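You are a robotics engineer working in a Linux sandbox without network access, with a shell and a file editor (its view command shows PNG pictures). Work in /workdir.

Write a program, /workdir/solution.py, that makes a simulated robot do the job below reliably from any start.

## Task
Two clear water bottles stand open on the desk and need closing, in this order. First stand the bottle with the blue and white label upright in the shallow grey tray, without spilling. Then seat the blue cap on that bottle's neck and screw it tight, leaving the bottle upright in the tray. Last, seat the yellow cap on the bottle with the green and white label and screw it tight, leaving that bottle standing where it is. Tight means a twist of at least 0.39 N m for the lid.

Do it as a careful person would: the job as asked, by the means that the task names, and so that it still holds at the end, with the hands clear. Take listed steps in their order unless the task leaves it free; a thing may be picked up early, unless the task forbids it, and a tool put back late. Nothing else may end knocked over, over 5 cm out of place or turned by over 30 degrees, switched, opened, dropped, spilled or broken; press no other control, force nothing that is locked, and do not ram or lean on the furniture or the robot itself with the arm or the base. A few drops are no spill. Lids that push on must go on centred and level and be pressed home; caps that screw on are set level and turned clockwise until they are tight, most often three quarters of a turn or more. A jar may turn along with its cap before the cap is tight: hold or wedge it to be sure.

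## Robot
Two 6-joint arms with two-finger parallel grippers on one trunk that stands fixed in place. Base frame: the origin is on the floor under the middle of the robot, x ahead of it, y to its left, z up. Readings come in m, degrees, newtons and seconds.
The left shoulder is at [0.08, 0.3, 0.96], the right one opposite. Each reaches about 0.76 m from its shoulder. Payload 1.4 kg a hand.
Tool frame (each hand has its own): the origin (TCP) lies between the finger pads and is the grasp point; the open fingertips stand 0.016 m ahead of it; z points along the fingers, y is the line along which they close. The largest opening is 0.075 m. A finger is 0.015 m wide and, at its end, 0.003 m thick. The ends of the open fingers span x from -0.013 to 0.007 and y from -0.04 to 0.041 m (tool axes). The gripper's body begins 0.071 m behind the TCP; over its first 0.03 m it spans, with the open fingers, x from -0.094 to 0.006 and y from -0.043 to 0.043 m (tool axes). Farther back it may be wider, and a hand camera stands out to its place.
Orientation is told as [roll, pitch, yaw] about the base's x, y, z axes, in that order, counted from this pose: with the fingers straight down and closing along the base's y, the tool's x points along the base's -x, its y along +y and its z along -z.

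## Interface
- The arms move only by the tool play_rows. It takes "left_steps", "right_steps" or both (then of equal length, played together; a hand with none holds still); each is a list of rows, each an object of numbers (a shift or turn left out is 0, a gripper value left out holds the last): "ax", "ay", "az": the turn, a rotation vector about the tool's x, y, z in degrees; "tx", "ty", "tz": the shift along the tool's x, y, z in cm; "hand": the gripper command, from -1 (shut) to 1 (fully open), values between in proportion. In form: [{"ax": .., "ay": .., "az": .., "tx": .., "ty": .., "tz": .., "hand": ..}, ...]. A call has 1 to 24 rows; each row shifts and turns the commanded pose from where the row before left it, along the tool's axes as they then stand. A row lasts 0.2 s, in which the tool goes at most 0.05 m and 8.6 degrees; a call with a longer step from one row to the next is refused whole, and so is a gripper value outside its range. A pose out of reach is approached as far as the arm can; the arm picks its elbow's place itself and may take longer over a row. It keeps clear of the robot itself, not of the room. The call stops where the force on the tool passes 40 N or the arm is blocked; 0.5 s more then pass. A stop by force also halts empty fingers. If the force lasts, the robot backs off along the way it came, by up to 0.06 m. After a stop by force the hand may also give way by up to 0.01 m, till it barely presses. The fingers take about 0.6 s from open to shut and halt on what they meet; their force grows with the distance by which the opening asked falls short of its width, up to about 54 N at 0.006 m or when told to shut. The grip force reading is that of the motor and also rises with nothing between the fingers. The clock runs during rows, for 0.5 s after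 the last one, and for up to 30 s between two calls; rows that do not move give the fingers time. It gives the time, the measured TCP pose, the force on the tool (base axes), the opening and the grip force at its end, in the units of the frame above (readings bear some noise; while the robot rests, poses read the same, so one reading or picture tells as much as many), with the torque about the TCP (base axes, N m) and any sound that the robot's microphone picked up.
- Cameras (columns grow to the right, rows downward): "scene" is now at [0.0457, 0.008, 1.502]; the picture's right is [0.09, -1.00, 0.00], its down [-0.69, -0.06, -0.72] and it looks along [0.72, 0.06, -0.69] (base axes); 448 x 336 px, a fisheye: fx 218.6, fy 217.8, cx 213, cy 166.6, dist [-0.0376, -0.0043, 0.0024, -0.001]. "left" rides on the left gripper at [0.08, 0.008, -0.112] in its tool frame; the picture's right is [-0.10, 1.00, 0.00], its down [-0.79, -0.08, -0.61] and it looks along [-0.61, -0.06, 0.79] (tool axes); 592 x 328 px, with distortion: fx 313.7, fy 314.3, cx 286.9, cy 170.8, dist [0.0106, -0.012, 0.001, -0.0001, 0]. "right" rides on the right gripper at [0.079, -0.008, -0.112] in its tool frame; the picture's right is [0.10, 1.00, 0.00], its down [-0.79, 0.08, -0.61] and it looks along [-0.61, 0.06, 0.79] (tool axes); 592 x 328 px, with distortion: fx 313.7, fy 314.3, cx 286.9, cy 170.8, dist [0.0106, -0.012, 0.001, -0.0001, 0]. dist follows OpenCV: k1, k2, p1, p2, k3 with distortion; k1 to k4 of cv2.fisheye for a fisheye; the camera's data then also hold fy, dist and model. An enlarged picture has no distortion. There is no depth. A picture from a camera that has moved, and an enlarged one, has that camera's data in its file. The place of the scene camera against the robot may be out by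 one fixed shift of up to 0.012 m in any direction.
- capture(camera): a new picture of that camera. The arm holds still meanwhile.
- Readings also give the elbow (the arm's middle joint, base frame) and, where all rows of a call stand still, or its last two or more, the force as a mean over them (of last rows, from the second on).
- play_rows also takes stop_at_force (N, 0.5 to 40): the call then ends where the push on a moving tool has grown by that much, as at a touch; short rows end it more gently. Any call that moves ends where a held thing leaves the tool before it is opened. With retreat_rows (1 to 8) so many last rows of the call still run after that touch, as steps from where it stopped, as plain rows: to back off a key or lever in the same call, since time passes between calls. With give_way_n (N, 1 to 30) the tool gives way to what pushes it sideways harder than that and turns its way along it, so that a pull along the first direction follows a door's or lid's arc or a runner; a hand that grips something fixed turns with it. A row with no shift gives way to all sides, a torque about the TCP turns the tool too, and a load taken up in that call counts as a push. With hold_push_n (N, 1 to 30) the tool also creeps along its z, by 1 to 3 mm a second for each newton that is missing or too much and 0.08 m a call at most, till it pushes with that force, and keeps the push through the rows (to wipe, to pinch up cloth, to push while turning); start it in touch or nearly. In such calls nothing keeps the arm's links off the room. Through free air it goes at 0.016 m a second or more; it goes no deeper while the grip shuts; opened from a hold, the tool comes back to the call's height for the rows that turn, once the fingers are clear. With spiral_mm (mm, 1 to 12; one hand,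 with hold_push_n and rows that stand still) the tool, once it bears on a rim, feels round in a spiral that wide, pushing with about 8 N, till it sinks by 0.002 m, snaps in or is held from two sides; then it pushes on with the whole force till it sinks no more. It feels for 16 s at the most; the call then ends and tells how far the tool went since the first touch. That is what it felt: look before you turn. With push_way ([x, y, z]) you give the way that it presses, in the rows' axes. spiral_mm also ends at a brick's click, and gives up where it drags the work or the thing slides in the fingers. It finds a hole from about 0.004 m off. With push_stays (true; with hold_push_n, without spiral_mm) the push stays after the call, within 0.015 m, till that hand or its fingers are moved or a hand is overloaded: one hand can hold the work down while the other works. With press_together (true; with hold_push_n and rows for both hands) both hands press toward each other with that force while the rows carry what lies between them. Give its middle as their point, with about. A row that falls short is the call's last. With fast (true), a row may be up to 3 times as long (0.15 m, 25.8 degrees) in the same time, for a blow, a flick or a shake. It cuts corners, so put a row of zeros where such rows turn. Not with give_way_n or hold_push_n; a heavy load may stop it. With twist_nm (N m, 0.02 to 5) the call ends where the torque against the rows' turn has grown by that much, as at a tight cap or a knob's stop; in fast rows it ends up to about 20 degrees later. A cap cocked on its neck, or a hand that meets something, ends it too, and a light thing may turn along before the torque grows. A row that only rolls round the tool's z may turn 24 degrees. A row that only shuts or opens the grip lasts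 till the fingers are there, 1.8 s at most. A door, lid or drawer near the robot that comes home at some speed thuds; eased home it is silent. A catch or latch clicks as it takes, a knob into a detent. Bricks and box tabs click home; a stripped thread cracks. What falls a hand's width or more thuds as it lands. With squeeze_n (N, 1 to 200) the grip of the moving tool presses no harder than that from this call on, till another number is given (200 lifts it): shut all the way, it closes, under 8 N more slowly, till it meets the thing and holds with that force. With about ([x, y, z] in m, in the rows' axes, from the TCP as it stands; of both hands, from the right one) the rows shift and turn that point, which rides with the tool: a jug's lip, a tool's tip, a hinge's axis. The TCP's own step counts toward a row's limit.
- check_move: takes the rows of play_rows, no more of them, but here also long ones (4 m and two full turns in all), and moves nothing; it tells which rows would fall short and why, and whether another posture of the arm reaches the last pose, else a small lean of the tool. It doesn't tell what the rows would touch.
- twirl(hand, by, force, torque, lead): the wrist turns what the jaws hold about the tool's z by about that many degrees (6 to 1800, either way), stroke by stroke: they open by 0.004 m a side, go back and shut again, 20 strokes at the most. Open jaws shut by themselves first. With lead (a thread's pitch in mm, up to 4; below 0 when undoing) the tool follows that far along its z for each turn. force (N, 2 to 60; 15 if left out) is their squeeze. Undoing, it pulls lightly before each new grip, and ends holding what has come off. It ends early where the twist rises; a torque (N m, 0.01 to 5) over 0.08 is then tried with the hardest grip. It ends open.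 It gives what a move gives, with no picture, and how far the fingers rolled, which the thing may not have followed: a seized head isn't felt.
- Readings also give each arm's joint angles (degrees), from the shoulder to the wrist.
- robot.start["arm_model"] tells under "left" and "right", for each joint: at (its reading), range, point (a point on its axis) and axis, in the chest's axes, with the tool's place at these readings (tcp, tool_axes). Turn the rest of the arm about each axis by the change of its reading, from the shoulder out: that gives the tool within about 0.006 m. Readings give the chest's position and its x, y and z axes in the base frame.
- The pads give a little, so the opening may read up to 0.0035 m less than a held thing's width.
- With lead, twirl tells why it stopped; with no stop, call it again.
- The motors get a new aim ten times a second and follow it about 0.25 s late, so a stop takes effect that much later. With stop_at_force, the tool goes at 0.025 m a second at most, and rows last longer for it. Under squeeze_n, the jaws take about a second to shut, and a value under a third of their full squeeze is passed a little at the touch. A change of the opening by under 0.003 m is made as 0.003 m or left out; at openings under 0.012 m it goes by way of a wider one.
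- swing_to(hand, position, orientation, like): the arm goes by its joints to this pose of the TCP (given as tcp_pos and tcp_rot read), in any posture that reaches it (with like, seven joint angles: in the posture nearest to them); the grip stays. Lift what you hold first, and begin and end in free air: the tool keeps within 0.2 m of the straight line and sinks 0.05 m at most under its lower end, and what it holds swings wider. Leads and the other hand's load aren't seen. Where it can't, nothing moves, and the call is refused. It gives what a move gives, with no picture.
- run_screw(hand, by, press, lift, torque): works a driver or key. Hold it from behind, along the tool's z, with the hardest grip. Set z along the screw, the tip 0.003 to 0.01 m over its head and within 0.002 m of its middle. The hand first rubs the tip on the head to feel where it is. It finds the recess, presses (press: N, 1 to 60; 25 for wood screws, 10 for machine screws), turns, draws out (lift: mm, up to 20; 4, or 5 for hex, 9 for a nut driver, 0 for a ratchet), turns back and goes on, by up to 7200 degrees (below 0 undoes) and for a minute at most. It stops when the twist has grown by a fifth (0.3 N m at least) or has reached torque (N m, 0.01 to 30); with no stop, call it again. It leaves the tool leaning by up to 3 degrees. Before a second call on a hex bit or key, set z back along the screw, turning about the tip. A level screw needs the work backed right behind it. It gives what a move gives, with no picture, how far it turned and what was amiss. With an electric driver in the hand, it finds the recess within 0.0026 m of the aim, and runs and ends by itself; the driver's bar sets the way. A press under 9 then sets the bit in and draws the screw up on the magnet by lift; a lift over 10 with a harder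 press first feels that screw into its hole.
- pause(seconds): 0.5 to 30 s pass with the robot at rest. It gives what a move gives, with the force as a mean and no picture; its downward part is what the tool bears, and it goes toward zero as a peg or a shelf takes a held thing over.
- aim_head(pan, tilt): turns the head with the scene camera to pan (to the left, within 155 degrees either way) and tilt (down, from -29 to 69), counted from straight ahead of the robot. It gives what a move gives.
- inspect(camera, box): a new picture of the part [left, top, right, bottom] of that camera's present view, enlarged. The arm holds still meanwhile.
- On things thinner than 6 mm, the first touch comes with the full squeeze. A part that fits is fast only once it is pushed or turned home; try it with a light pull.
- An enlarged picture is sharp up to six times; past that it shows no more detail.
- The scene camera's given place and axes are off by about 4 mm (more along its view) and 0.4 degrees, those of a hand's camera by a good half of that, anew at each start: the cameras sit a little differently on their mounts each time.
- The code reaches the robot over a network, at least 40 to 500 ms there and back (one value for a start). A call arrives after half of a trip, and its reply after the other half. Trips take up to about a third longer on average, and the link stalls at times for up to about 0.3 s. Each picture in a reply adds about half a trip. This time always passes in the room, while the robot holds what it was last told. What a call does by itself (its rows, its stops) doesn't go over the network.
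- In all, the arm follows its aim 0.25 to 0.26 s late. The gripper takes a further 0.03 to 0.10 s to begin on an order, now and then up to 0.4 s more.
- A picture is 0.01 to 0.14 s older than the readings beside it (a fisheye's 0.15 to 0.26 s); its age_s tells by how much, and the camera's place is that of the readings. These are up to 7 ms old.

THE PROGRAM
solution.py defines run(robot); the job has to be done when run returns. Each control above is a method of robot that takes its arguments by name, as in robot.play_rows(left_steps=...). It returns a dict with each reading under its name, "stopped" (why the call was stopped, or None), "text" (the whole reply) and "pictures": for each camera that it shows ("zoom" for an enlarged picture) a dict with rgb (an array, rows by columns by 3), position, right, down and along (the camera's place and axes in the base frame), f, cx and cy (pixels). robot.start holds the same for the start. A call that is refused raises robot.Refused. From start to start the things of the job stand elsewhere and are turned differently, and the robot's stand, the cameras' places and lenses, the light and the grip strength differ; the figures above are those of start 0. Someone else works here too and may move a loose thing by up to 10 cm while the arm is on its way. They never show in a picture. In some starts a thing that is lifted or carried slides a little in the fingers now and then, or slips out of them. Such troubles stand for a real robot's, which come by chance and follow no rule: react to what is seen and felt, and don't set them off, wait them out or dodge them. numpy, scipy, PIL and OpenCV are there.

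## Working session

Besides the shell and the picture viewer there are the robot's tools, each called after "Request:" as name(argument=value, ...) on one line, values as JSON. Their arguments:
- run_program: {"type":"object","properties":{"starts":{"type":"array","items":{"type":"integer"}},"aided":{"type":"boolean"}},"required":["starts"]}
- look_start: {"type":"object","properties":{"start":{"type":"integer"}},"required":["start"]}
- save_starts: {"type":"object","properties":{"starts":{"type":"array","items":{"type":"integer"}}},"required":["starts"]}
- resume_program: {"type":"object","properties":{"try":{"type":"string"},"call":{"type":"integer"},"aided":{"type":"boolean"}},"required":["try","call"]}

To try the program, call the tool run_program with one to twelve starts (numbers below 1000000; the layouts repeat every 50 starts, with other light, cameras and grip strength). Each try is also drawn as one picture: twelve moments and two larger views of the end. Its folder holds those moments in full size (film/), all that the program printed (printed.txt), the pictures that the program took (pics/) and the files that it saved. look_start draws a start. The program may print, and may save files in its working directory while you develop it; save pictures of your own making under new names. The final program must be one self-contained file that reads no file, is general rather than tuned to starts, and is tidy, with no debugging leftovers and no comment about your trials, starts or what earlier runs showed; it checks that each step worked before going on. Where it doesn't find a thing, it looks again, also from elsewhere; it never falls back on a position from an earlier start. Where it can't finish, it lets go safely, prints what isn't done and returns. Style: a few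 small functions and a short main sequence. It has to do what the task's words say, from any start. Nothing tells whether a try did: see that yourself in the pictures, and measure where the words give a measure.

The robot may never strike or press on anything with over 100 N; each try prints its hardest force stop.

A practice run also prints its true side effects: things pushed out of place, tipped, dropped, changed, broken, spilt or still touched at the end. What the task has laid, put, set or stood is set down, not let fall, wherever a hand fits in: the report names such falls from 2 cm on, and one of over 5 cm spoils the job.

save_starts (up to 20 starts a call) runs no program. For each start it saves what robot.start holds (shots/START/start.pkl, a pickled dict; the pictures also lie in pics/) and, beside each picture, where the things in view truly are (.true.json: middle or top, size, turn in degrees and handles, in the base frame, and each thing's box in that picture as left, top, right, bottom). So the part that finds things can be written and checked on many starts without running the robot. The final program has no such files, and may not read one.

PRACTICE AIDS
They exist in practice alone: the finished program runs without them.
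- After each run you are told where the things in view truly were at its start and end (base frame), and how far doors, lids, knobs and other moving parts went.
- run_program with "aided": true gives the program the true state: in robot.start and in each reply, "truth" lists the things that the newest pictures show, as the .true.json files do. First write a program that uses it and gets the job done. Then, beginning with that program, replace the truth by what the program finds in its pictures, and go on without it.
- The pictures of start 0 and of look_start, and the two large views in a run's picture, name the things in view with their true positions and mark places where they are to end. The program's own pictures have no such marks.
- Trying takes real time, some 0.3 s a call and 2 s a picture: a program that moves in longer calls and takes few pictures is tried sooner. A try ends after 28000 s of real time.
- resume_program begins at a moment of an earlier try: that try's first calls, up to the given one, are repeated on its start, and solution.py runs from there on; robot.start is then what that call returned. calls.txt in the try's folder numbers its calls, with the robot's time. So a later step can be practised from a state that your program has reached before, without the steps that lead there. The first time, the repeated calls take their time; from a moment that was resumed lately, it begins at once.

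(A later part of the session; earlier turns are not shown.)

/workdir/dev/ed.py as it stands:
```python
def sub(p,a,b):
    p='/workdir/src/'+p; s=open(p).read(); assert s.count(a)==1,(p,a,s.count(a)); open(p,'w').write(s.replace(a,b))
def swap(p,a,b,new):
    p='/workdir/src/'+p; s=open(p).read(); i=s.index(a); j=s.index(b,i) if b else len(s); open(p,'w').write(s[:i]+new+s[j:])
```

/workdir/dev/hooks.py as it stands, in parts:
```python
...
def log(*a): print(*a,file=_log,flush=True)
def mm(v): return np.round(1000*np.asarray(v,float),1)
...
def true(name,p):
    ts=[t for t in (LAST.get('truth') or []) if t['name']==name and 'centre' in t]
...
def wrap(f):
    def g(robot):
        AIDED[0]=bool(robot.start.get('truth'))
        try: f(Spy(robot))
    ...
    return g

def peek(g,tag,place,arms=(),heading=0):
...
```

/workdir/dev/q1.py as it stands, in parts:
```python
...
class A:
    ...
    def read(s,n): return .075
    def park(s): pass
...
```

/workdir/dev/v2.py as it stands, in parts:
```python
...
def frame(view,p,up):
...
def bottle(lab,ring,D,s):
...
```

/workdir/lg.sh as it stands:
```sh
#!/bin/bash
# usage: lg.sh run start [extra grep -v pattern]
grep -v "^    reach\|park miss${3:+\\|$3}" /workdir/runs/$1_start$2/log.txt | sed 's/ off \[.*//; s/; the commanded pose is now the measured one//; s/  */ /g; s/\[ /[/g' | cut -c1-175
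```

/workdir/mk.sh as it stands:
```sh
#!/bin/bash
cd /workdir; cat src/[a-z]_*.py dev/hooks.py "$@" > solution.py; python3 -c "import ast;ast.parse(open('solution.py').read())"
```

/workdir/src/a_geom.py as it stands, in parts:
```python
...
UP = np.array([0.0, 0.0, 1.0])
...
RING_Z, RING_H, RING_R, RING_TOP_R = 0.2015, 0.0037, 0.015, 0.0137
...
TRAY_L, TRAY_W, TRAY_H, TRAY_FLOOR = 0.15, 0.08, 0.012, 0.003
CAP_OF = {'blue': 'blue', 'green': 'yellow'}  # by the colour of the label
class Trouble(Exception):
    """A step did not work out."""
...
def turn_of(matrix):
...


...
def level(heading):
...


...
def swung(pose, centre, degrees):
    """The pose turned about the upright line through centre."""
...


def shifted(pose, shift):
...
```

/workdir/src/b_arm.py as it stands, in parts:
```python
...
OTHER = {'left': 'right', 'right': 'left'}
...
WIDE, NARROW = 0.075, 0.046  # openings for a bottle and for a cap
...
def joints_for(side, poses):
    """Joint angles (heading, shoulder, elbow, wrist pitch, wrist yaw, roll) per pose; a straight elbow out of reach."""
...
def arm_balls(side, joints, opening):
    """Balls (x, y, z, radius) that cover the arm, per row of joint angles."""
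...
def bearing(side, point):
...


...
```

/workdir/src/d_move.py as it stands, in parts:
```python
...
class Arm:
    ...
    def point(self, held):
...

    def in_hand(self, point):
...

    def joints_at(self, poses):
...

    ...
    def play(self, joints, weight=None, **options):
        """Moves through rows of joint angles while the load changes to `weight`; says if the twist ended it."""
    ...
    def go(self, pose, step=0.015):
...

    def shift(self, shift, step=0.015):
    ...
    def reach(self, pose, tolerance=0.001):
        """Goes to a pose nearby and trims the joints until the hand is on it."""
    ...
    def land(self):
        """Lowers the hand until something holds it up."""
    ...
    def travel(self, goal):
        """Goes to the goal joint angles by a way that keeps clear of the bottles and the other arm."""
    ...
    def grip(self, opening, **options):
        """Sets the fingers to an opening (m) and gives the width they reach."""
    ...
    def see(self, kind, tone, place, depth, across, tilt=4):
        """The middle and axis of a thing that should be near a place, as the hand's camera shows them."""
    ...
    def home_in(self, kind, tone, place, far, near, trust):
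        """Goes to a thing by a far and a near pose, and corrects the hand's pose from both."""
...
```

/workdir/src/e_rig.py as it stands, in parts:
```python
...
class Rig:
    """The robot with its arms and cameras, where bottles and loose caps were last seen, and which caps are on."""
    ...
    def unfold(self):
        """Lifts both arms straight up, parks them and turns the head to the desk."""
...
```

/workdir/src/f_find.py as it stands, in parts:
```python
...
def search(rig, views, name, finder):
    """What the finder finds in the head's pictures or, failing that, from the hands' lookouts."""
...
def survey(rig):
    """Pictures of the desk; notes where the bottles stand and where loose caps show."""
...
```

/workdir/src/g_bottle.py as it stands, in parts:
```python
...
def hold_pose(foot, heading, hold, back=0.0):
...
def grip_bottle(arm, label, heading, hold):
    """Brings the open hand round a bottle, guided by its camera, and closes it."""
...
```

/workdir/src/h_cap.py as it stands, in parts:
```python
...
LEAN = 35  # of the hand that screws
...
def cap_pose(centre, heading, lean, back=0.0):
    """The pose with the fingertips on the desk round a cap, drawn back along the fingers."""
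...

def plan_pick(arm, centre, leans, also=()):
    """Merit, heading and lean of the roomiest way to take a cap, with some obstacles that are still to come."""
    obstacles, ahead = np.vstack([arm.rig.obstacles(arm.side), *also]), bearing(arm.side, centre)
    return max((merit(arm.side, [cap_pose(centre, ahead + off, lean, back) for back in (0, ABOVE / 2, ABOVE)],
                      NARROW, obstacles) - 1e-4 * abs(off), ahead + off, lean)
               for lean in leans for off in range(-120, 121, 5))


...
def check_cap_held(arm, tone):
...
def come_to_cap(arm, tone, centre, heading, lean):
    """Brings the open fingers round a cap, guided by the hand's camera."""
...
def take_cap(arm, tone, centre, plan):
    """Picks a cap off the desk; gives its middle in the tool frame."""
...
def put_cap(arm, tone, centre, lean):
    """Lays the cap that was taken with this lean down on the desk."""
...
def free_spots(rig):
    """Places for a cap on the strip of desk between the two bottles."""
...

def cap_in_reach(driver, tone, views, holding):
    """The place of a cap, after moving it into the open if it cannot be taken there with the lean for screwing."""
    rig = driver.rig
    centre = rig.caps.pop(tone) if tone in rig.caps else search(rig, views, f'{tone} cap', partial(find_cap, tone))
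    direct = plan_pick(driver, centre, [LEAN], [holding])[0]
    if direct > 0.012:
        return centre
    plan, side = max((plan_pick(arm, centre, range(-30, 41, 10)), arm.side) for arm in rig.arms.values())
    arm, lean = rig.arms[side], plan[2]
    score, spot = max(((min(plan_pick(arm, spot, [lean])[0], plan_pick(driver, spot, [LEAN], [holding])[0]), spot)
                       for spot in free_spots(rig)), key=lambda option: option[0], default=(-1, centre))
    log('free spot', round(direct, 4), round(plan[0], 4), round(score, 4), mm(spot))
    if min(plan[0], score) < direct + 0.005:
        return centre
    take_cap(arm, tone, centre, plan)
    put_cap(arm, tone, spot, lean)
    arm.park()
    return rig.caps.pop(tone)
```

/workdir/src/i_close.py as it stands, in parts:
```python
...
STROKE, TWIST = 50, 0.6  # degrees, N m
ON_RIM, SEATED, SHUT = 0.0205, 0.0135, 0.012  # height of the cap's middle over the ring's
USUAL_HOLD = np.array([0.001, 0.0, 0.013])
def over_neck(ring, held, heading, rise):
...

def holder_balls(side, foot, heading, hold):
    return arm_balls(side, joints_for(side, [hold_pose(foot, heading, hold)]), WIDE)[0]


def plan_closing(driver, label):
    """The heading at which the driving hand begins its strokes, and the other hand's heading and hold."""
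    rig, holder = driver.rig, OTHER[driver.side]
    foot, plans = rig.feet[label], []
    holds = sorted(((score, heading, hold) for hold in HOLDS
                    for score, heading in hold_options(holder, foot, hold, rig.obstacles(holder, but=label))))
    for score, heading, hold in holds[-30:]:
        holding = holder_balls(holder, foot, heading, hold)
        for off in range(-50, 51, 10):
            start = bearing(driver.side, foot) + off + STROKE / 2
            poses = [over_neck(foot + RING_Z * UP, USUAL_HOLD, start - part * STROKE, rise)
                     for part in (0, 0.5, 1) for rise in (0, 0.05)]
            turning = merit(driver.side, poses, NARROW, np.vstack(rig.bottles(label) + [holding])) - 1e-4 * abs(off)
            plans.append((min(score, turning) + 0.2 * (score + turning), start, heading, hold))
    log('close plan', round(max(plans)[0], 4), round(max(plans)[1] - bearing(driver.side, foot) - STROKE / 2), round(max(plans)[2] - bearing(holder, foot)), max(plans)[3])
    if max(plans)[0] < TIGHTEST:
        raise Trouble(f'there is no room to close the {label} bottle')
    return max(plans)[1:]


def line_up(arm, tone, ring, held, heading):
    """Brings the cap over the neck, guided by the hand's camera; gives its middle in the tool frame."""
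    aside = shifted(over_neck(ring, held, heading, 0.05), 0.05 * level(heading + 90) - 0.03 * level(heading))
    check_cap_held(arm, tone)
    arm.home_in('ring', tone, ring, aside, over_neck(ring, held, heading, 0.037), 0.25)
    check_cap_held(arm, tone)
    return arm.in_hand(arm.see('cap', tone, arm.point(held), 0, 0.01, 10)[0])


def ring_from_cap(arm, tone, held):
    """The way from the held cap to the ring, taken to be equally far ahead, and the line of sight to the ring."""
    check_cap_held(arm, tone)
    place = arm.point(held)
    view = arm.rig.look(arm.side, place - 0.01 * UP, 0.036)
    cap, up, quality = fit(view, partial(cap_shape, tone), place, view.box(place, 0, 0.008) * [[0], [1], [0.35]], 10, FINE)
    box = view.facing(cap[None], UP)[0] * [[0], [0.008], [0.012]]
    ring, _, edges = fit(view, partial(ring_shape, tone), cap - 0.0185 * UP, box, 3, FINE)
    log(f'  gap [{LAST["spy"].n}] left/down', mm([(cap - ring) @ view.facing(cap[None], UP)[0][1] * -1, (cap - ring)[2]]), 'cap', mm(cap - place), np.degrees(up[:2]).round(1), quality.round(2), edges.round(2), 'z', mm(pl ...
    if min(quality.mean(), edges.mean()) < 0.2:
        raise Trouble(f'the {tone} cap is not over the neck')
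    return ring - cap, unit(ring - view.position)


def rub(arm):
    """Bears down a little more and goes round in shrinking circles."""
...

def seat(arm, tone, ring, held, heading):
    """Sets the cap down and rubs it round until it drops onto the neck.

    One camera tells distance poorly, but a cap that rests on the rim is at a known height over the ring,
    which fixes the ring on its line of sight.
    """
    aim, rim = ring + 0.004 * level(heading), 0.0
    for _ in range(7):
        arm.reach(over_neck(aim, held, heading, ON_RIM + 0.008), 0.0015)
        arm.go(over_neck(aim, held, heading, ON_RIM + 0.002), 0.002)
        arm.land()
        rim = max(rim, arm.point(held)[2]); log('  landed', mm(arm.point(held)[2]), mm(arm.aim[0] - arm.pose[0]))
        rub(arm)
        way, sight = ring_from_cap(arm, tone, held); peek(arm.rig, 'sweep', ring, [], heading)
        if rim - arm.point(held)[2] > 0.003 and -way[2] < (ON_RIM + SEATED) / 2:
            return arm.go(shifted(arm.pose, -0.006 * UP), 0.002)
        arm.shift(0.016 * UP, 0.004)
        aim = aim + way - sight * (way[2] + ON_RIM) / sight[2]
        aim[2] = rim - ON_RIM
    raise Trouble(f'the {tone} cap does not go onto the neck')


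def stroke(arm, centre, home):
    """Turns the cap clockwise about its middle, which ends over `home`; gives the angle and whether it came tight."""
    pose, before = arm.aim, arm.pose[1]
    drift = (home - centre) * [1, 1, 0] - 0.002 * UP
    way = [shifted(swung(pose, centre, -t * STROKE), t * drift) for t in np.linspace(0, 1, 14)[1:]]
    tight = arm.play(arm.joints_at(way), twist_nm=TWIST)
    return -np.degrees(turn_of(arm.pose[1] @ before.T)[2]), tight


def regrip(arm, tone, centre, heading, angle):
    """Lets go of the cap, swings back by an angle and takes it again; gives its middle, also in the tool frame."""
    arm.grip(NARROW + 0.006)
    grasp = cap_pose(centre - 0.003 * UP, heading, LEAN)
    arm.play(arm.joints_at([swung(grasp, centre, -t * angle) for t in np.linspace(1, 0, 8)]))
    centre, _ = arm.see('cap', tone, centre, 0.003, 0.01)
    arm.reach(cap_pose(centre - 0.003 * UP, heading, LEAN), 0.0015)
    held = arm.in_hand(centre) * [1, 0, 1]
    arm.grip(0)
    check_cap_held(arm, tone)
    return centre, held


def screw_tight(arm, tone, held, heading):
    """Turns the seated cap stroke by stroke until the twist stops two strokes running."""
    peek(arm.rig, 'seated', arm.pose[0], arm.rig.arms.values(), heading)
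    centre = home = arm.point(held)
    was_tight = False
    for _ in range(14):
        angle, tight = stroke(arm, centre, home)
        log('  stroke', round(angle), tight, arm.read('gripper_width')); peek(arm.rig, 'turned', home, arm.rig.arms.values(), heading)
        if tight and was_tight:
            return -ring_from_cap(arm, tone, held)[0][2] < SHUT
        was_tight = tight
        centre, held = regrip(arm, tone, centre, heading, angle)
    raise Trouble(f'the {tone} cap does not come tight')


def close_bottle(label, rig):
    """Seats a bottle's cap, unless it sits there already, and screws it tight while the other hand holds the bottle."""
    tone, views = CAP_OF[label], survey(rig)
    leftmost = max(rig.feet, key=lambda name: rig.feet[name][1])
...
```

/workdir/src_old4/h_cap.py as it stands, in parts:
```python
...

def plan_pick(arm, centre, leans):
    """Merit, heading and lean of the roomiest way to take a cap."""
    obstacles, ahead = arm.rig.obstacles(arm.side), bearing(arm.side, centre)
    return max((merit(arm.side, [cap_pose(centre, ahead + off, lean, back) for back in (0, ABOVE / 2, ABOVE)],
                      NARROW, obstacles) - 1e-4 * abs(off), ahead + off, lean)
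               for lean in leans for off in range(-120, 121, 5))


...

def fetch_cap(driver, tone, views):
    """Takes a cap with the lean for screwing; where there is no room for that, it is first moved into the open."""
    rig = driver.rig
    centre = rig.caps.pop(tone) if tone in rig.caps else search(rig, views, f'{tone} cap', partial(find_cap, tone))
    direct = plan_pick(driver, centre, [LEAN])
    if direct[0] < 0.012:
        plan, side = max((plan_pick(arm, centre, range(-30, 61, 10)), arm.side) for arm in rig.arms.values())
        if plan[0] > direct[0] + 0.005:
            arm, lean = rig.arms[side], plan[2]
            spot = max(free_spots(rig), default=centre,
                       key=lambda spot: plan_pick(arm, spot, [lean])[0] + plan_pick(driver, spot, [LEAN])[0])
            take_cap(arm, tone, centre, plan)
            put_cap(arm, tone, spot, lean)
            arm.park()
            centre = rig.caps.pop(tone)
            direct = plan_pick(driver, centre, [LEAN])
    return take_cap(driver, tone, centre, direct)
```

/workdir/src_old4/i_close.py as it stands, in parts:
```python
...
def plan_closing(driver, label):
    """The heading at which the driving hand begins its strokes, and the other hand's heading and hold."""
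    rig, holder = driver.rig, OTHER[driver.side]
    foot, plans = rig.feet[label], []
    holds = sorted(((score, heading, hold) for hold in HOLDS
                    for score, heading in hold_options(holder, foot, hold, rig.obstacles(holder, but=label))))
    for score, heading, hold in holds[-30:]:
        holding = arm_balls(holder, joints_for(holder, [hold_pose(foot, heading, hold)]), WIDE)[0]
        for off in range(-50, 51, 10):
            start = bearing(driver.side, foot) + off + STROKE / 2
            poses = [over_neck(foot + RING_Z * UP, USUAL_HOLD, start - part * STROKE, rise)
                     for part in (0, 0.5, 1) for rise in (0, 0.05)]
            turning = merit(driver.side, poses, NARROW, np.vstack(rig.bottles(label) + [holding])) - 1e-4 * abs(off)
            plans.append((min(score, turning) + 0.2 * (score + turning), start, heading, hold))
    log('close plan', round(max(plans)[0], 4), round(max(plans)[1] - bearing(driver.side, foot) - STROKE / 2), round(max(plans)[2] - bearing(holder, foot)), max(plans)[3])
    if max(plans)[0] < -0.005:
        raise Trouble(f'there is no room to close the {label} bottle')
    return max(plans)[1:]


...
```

```bash
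cd /workdir && cat > /tmp/e.py <<'E'
exec(open('/workdir/dev/ed.py').read())
sub('h_cap.py','''def plan_pick(arm, centre, leans, also=()):
    """Merit, heading and lean of the roomiest way to take a cap, with some obstacles that are still to come."""
    obstacles, ahead = np.vstack([arm.rig.obstacles(arm.side), *also]), bearing(arm.side, centre)
''','''def plan_pick(arm, centre, leans):
    """Merit, heading and lean of the roomiest way to take a cap."""
    obstacles, ahead = arm.rig.obstacles(arm.side), bearing(arm.side, centre)
''')
swap('h_cap.py','def cap_in_reach(',None,'''def fetch_cap(driver, tone, views):
    """Takes a cap with the lean for screwing; where there is no room for that, it is first moved into the open."""
    rig = driver.rig
    centre = rig.caps.pop(tone) if tone in rig.caps else search(rig, views, f'{tone} cap', partial(find_cap, tone))
    direct = plan_pick(driver, centre, [LEAN])[0]
    if direct < 0.012:
        plan, side = max((plan_pick(arm, centre, range(-30, 41, 10)), arm.side) for arm in rig.arms.values())
        if plan[0] > direct + 0.005:
            arm, lean = rig.arms[side], plan[2]
            spot = max(free_spots(rig), default=centre,
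                       key=lambda spot: plan_pick(arm, spot, [lean])[0] + plan_pick(driver, spot, [LEAN])[0])
            take_cap(arm, tone, centre, plan)
            put_cap(arm, tone, spot, lean)
            arm.park()
            centre = rig.caps.pop(tone)
    return take_cap(driver, tone, centre, plan_pick(driver, centre, [LEAN]))
''')
sub('i_close.py','''def holder_balls(side, foot, heading, hold):
    return arm_balls(side, joints_for(side, [hold_pose(foot, heading, hold)]), WIDE)[0]


''','')
sub('i_close.py','holding = holder_balls(holder, foot, heading, hold)','holding = arm_balls(holder, joints_for(holder, [hold_pose(foot, heading, hold)]), WIDE)[0]')
swap('i_close.py','def line_up(','def ring_from_cap(','''def beside_neck(ring, held, heading):
    """A pose near the neck from which the held cap does not hide it."""
    return shifted(over_neck(ring, held, heading, 0.05), 0.05 * level(heading + 90) - 0.03 * level(heading))


def line_up(arm, tone, ring, held, heading):
    """Brings the cap over the neck, guided by the hand's camera; gives its middle in the tool frame."""
    check_cap_held(arm, tone)
    arm.home_in('ring', tone, ring, beside_neck(ring, held, heading), over_neck(ring, held, heading, 0.037), 0.25)
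    check_cap_held(arm, tone)
    return arm.in_hand(arm.see('cap', tone, arm.point(held), 0, 0.01, 10)[0])


''')
swap('i_close.py','def seat(','def regrip(','''def stroke(arm, centre, home):
    """Turns the cap clockwise about its middle, which ends over `home`; says whether it came tight."""
    drift = (home - centre) * [1, 1, 0] - 0.002 * UP
    way = [shifted(swung(arm.aim, centre, -t * STROKE), t * drift) for t in np.linspace(0, 1, 14)[1:]]
    return arm.play(arm.joints_at(way), twist_nm=TWIST)


def catches(arm, tone, held):
    """Gives the cap a first turn and a light pull; says whether it stays down."""
    centre, height = arm.point(held), arm.pose[0][2]
    arm.go(shifted(arm.pose, -0.006 * UP), 0.002)
    stroke(arm, centre, centre)
    arm.shift((height + 0.016 - arm.aim[0][2]) * UP, 0.004)
    log('  pulled', mm(arm.pose[0][2] - height))
    if -ring_from_cap(arm, tone, held)[0][2] > DOWN:
        return False
    arm.shift(-0.018 * UP, 0.004)
    return True


def seat(arm, tone, ring, held, heading):
    """Sets the cap down and rubs it round until it drops onto the neck; gives its middle once the thread holds it.

    One camera tells distance poorly, but a cap that rests on the rim is at a known height over the ring,
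    which fixes the ring on its line of sight.
    """
    aim, rim = ring.copy(), 0.0
    for _ in range(9):
        arm.reach(over_neck(aim, held, heading, ON_RIM + 0.008), 0.0015)
        arm.go(over_neck(aim, held, heading, ON_RIM + 0.002), 0.002)
        arm.land()
        rim = max(rim, arm.point(held)[2]); log('  landed', mm(arm.point(held)[2]), mm(arm.aim[0] - arm.pose[0]))
        rub(arm)
        way, sight = ring_from_cap(arm, tone, held); peek(arm.rig, 'sweep', ring, [], heading)
        centre = arm.point(held)
        if -way[2] < DOWN and np.linalg.norm(way[:2]) < 0.003 and catches(arm, tone, held):
            return centre
        arm.shift((rim + 0.008 - centre[2] + arm.pose[0][2] - arm.aim[0][2]) * UP, 0.004)
        aim = aim + way - sight * (way[2] + ON_RIM) / sight[2]
        aim[2] = rim - ON_RIM
    raise Trouble(f'the {tone} cap does not go onto the neck')


''')
swap('i_close.py','def regrip(',None,'''def regrip(arm, tone, centre, heading):
    """Lets go of the cap, swings back to the heading and takes it again; gives its middle, also in the tool frame."""
    arm.grip(NARROW + 0.006)
    grasp = cap_pose(centre - 0.003 * UP, heading, LEAN)
    angle = np.degrees(turn_of(arm.aim[1] @ grasp[1].T)[2])
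    arm.play(arm.joints_at([swung(grasp, centre, t * angle) for t in np.linspace(1, 0, 8)]))
    centre, _ = arm.see('cap', tone, centre, 0.003, 0.01)
    arm.reach(cap_pose(centre - 0.003 * UP, heading, LEAN), 0.0015)
    held = arm.in_hand(centre) * [1, 0, 1]
    arm.grip(0, squeeze_n=200)
    check_cap_held(arm, tone)
    return centre, held


def screw_tight(arm, tone, home, heading):
    """Turns the cap stroke by stroke until the twist stops two strokes running; says whether it is right down."""
    peek(arm.rig, 'seated', arm.pose[0], arm.rig.arms.values(), heading)
    centre, was_tight = home, False
    for _ in range(14):
        centre, held = regrip(arm, tone, centre, heading); before = arm.pose[1]
        tight = stroke(arm, centre, home)
        log('  stroke', round(-np.degrees(turn_of(arm.pose[1] @ before.T)[2])), tight, arm.read('gripper_width')); peek(arm.rig, 'turned', home, arm.rig.arms.values(), heading)
        if tight and was_tight:
            return -ring_from_cap(arm, tone, held)[0][2] < SHUT
        was_tight = tight
    raise Trouble(f'the {tone} cap does not come tight')


def close_bottle(label, rig):
    """Seats a bottle's cap, unless it sits there already, and screws it tight while the other hand holds the bottle."""
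    tone, views = CAP_OF[label], survey(rig)
    leftmost = max(rig.feet, key=lambda name: rig.feet[name][1])
    driver = rig.arms['left' if label == leftmost else 'right']
    holder = rig.arms[OTHER[driver.side]]
    ring = rig.feet[label] + (RING_Z + (TRAY_FLOOR if label == 'blue' else 0)) * UP
    start, heading, hold = plan_closing(driver, label)
    if label in rig.capped:
        grip_bottle(holder, label, heading, hold)
        centre = ring + SHUT * UP
        come_to_cap(driver, tone, centre, start, LEAN)
    else:
        held = fetch_cap(driver, tone, views)
        driver.travel(driver.joints_at([beside_neck(ring, held, start)])[0])
        grip_bottle(holder, label, heading, hold)
        centre = seat(driver, tone, ring, line_up(driver, tone, ring, held, start), start)
        rig.capped.add(label)
        driver.cap_from = None
    return screw_tight(driver, tone, centre, start)
''')
sub('i_close.py','ON_RIM, SEATED, SHUT = 0.0205, 0.0135, 0.012  # height of the cap\'s middle over the ring\'s',
 'ON_RIM, DOWN, SHUT = 0.0205, 0.0165, 0.012  # the cap\'s middle over the ring\'s: on the rim, at most seated and shut')
E
python3 /tmp/e.py && cat > dev/x4.py <<'E'
def rubA(arm,centre): rub(arm)
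def rubB(arm,centre):
    pose=shifted(arm.aim,-.003*UP); T=np.linspace(0,1,46)
    arm.play(arm.joints_at([shifted(swung(pose,centre,10*np.sin(2*np.pi*5.5*t)),.005*min(8*t,1-t)*level(1080*t)) for t in T]))
def rubC(arm,centre):
    pose=shifted(arm.aim,-.008*UP); T=np.linspace(0,1,46)
    arm.play(arm.joints_at([shifted(swung(pose,centre,10*np.sin(2*np.pi*5.5*t)),.008*min(8*t,1-t)*level(1080*t)) for t in T]))
def seat(arm,tone,ring,held,heading):
    aim,rim=ring.copy(),0.; good=None; rng=np.random.default_rng(1)
    for ep in range(13):
        var=[rubA,rubB,rubC][ep%3]
        if good is not None:
            if ep%3==1: off=.004*level(rng.uniform(0,360))
            aim=good+off
        res=[]
        for k in range(5):
            arm.reach(over_neck(aim, held, heading, ON_RIM + 0.008), 0.0015)
            arm.go(over_neck(aim, held, heading, ON_RIM + 0.002), 0.002); arm.land()
            z=arm.point(held)[2]; rim=max(rim,z); var(arm,arm.point(held))
            way,sight=ring_from_cap(arm,tone,held); peek(arm.rig,'sweep',ring,[],heading)
            down=true('lid',ring)['centre'][2]-true('water bottle',ring)['centre'][2]-.095<.0145
            res.append(f'{(way@level(heading+90))*1000:.1f}/{-way[2]*1000:.1f}')
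            if down:
                c=arm.point(held); p=arm.aim; arm.play(arm.joints_at([swung(p,c,a) for a in(6,12,18)])); rim=max(rim,c[2]+.007)
            arm.shift(.02*UP,.004)
            if down: good=aim.copy(); good[2]=rim-ON_RIM; break
            aim=aim+way-sight*(way[2]+ON_RIM)/sight[2]; aim[2]=rim-ON_RIM
        log('EPISODE',ep,var.__name__,'ok' if down else 'FAIL',res)
    raise SystemError('end')
def _run(robot):
    rig=Rig(robot); rig.unfold(); close_bottle('green',rig)
run=wrap(_run)
E
./mk.sh dev/x4.py
```

```text
(no output)
```

Request:
run_program(starts=[1,9], aided=true)

```text
start 1: the program ran to its end; ended at 91 s after 58 calls; force stops 0; side effects: water bottle/cap is still touched; picture: runs/033_start1/film.png
truly, at the start (base frame, m): water bottle middle [0.494, -0.066, 0.866], turned 19.0 degrees; grey battery tray top [0.43, -0.16, 0.763], turned 0.0 degrees; water bottle middle [0.398, 0.071, 0.866], turned 153.0 degrees; lid middle [0.53, -0.24, 0.766], turned -90.0 degrees; grey battery tray middle [0.43, -0.16, 0.766], turned 0.0 degrees; lid middle [0.53, 0.23, 0.766], turned -90.0 degrees; soldering iron middle [0.711, -0.205, 0.799], turned -90.0 degrees; green practice board middle [0.645, -0.085, 0.774], turned -90.0 degrees; steel board holder middle [0.645, -0.085, 0.767], turned -90.0 degrees; soldering iron rest middle [0.71, -0.19, 0.783], turned -90.0 degrees; transistor bag middle [0.657, 0.5, 0.765]; test button middle [0.676, 0.088, 0.78], slid to -0.0 (shut 0.0, open 0.002); yellow battery tester middle [0.695, 0.105, 0.774], turned -94.0 degrees; experiment board middle [0.75, 0.31, 0.78], turned -87.0 degrees; top desk drawer middle [0.535, -0.569, 0.618], slid to 0.0 (shut 0.0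, open 0.36); kitchen scale tare button middle [0.674, -0.575, 0.779], slid to -0.0 (shut 0.0, open 0.002)
truly, at the end (base frame, m): water bottle middle [0.494, -0.066, 0.866], turned 19.0 degrees; grey battery tray top [0.43, -0.16, 0.763], turned 0.0 degrees; water bottle middle [0.398, 0.071, 0.866], turned 153.0 degrees; lid middle [0.372, 0.13, 1.006], turned -91.0 degrees; grey battery tray middle [0.43, -0.16, 0.766], turned 0.0 degrees; green practice board middle [0.645, -0.085, 0.774], turned -90.0 degrees; steel board holder middle [0.645, -0.085, 0.767], turned -90.0 degrees; yellow battery tester middle [0.695, 0.105, 0.774], turned -94.0 degrees; soldering iron rest middle [0.71, -0.19, 0.783], turned -90.0 degrees; white battery charger middle [0.77, -0.035, 0.777], turned -88.0 degrees; soldering iron middle [0.711, -0.205, 0.799], turned -90.0 degrees
truly, parts that move: test button slides from 0 (shut) to 2 (open) mm: -0 at the start, -0 to -0 on the way, -0 at the end; top desk drawer slides from 0 (shut) to 360 (open) mm: 0 at the start, 0 to 0 on the way, 0 at the end; kitchen scale tare button slides from 0 (shut) to 2 (open) mm: -0 at the start, -0 to -0 on the way, -0 at the end; yellow bell button slides from 0 (shut) to 2 (open) mm: -0 at the start, -0 to -0 on the way, -0 at the end; servo dial turns from 0 (shut) to 180 (open) degrees: 0 at the start, 0 to 0 on the way, 0 at the end; enter key slides from 0 (shut) to 2 (open) mm: -0 at the start, -0 to -0 on the way, -0 at the end
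CRASH nd missed the {label} bottle')
<run_path>.Trouble: the right hand missed the green bottle

start 9: the program ran to its end; ended at 663 s after 326 calls; force stops 0; side effects: water bottle is still touched; water bottle/cap is still touched; picture: runs/033_start9/film.png
truly, at the start (base frame, m): water bottle middle [0.552, 0.018, 0.866], turned -92.0 degrees; grey battery tray top [0.38, -0.16, 0.763], turned 0.0 degrees; water bottle middle [0.414, 0.086, 0.866], turned 80.0 degrees; lid middle [0.48, -0.24, 0.766], turned -90.0 degrees; lid middle [0.48, 0.23, 0.766], turned -90.0 degrees; grey battery tray middle [0.38, -0.16, 0.766], turned 0.0 degrees; servo dial middle [0.652, 0.32, 0.79], turned to 0.0 degrees (shut 0.0, open 180.0); motor switch middle [0.643, 0.369, 0.782], slid to 0.0 (shut 0.0, open 0.012); yellow bell button middle [0.652, 0.273, 0.779], slid to -0.0 (shut 0.0, open 0.002); soldering iron middle [0.661, -0.205, 0.799], turned -90.0 degrees; soldering iron rest middle [0.66, -0.19, 0.783], turned -90.0 degrees; green practice board middle [0.595, -0.085, 0.774], turned -90.0 degrees; transistor bag middle [0.607, 0.5, 0.765]; steel board holder middle [0.595, -0.085, 0.767], turned -90.0 degrees; experiment board middle [0.7, 0.31, 0.78], turned -87.0 degrees; yellow battery tester middle [0.645, 0.105, 0.774], turned -94.0 degrees
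truly, at the end (base frame, m): water bottle middle [0.552, 0.018, 0.866], turned -92.0 degrees; water bottle middle [0.411, 0.09, 0.867], turned 76.0 degrees; lid middle [0.4, 0.095, 0.989], turned -135.0 degrees; tester contact spring middle [0.621, 0.132, 0.785], slid to -0.0 (shut 0.0, open 0.002); test button middle [0.626, 0.088, 0.78], slid to -0.0 (shut 0.0, open 0.002); yellow battery tester middle [0.645, 0.105, 0.774], turned -94.0 degrees; green practice board middle [0.595, -0.085, 0.774], turned -90.0 degrees; grey battery tray middle [0.38, -0.16, 0.766], turned 0.0 degrees; steel board holder middle [0.595, -0.085, 0.767], turned -90.0 degrees; yellow bell button middle [0.652, 0.273, 0.779], slid to -0.0 (shut 0.0, open 0.002); servo dial middle [0.652, 0.32, 0.79], turned to 0.0 degrees (shut 0.0, open 180.0); white battery charger middle [0.72, -0.035, 0.777], turned -88.0 degrees; yellow propeller middle [0.75, 0.22, 0.806], turned to -0.0 degrees (shut 0.0, open 360.0); motor switch middle [0.643, 0.369, 0.782], slid to 0.0 (shut 0.0, open 0.012); experiment board middle [0.7, 0.31, 0.78], turned -87.0 degrees; soldering iron rest middle [0.66, -0.19, 0.783], turned -90.0 degrees
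truly, parts that move: servo dial turns from 0 (shut) to 180 (open) degrees: 0 at the start, 0 to 0 on the way, 0 at the end; motor switch slides from 0 (shut) to 12 (open) mm: 0 at the start, 0 to 0 on the way, 0 at the end; yellow bell button slides from 0 (shut) to 2 (open) mm: -0 at the start, -0 to -0 on the way, -0 at the end; kitchen scale tare button slides from 0 (shut) to 2 (open) mm: -0 at the start, -0 to -0 on the way, -0 at the end; top desk drawer slides from 0 (shut) to 360 (open) mm: 0 at the start, 0 to 0 on the way, 0 at the end; board power switch slides from 0 (shut) to 12 (open) mm: 0 at the start, 0 to 0 on the way, 0 at the end; yellow propeller turns from 0 (shut) to 360 (open) degrees: -0 at the start, -0 to -0 on the way, -0 at the end; tester contact spring slides from 0 (shut) to 2 (open) mm: -0 at the start, -0 to -0 on the way, -0 at the end
CRASH t)
  File "solution.py", line 1227, in seat
    raise SystemError('end')
SystemError: end
```

```bash
cd /workdir && for s in 1 9; do ./lg.sh 033 $s | grep -v "find\|gap\|landed\|PEEK" | cut -c1-140; ./lg.sh 033 $s | grep PEEK | sed -n '1p;$p'; done
```

```text
mount [2.1 0.7 -4.6] [0.46]
mount [-1.9 -1.4 0.4] [0.45]
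 route left 8 [473.6 473.6 510.5]
 route right 8 [492.8 471.3 471.3]
close plan 0.04 0 -20 (85, 0.12)
pick plan left 0.04 0 35
 route left 20 [264.3 83.9 83.9]
 see cap [21] [-3.4 2.8 -0.8] [0.5 1.8] [0.68 0.68 0.47] tool [7.1 4.4 70.3]
 see cap [23] [0. 1.5 -0.4] [0.4 0.2] [0.75 0.73 0.56] tool [2.4 2.4 38.6]
 touch [-1.8 1.2 -2.6] [1.8 -1.2 -8.4]
 see cap [32] [-0.3 -0.4 -0.5] [0.9 -0.1] [0.74 0.61 0.44] tool [-1.4 -1.3 11.9]
 route left 24 [93.4 46.2 46.2]
 route right 41 [284.4 59.8 59.8]
 [39] play_rows right hand out of reach, approached as far as the arm can: row 9 (row 9: the arm would meet the robot's body; short by 0.008
 see bottle [40] [0.3 8.6 18. ] [-2.3 -2.8] [0.75 0.68 0.69 0.25 0.13] tool [14.8 64.1 139.6]
 see bottle [46] [2.7 6.3 2.8] [-2.4 -4. ] [0. 0.62 0.12 0.25 0.18] tool [62.6 47.5 97.2]
 see bottle [52] [-3.1 -2.5 -0.7] [-0.2 -0.1] [0. 0.75 0.12 0.22 0.16] tool [62.7 42.2 89.1]
 width 0.0 miss [11.7 58.3 -39.1]
Traceback (most recent call last):
 File "solution.py", line 1183, in g
 try: f(Spy(robot))
 ~^^^^^^^^^^^^
 File "solution.py", line 1229, in _run
 rig=Rig(robot); rig.unfold(); close_bottle('green',rig)
 ~~~~~~~~~~~~^^^^^^^^^^^^^
 File "solution.py", line 1099, in close_bottle
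 grip_bottle(holder, label, heading, hold)
 ~~~~~~~~~~~^^^^^^^^^^^^^^^^^^^^^^^^^^^^^^
 File "solution.py", line 725, in grip_bottle
 raise Trouble(f'the {arm.side} hand missed the {label} bottle')
<run_path>.Trouble: the right hand missed the green bottle

end clock 90.8 calls 58
mount [-0.1 3.4 -1.6] [0.36]
mount [0.9 0.3 -1.9] [0.53]
 route left 8 [474.2 474.2 510.5]
 route right 8 [492. 471.5 471.5]
close plan 0.0403 0 5 (85, 0.12)
pick plan left 0.04 0 35
 route left 16 [248.8 54.7 54.7]
 see cap [19] [0. -4.4 -3.5] [1.6 2.6] [0.67 0.67 0.45] tool [-0.3 -2. 75.9]
 see cap [22] [1.1 2.3 0.1] [0.4 0.9] [0.74 0.72 0.54] tool [1.9 2.7 37.8]
 touch [2.1 0.2 -1.6] [-2.1 -0.2 -5.4]
 see cap [27] [0. 0.6 -0.3] [0.7 0.4] [0.74 0.62 0.53] tool [2.2 0.1 10.3]
 route left 25 [66.5 44.8 44.8]
 route right 36 [366.4 59.8 59.8]
 see bottle [35] [15.6 -7.8 -21.8] [4.7 -0.8] [0.75 0.68 0.49 0.07 0.04] tool [4.9 -21.4 107.9]
 see bottle [37] [-0.1 4.2 1.1] [1.3 1.2] [0.63 0.67 0.49 0.09 0.09] tool [8. 3. 61.]
 width 0.0589 miss [1.9 -2.1 -0.7]
 route left 3 [44.8 44.8 44.8]
 see ring [41] [0.3 5.6 -1.9] [5.1 -2.6] [0.63 0.58 0.66] tool [3.4 -45.7 67.1]
 see ring [46] [1.8 -1.7 -0.8] [4. -1.7] [0.75 0.72 0.77] tool [22.3 -1.1 43. ]
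 see cap [47] [-0.2 -0.3 -0.3] [-0.2 1.3] [0.79 0.52 0.53] tool [2.5 -0.2 10.5]
EPISODE 0 rubA ok ['3.3/22.6', '-0.1/13.1']
EPISODE 1 rubB ok ['-0.0/13.4']
EPISODE 2 rubC ok ['0.6/14.4']
EPISODE 3 rubA ok ['3.8/13.6', '-0.8/22.1', '-0.1/13.7']
EPISODE 4 rubB ok ['-0.5/27.0', '0.3/14.8']
EPISODE 5 rubC ok ['0.5/14.9']
EPISODE 6 rubA ok ['1.5/20.4', '-0.3/14.0']
EPISODE 7 rubB ok ['-4.8/24.6', '1.4/15.8']
EPISODE 8 rubC ok ['0.4/15.7']
EPISODE 9 rubA ok ['-5.8/19.8', '-0.0/19.0', '1.1/16.1']
EPISODE 10 rubB ok ['0.1/14.9']
EPISODE 11 rubC ok ['-0.8/30.5', '0.1/15.8']
EPISODE 12 rubA FAIL ['1.7/21.4', '-1.1/20.3', '0.1/20.0', '2.5/20.4', '-1.8/19.6']
Traceback (most recent call last):
 File "solution.py", line 1183, in g
 try: f(Spy(robot))
 ~^^^^^^^^^^^^
 File "solution.py", line 1229, in _run
 rig=Rig(robot); rig.unfold(); close_bottle('green',rig)
 ~~~~~~~~~~~~^^^^^^^^^^^^^
 File "solution.py", line 1100, in close_bottle
 centre = seat(driver, tone, ring, line_up(driver, tone, ring, held, start), start)
 File "solution.py", line 1227, in seat
 raise SystemError('end')
SystemError: end

end clock 663.2 calls 326
 PEEK sweep [58] bottle [415. 87. 867.] tilt 0 yaw 74.0 | cap along/left/rise [4.3 -2.5 18. ] tilt 2 rel 199.0
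 PEEK sweep [325] bottle [411. 90. 867.] tilt 1 yaw 76.0 | cap along/left/rise [-5.1 0.4 17. ] tilt 5 rel 149.0
```

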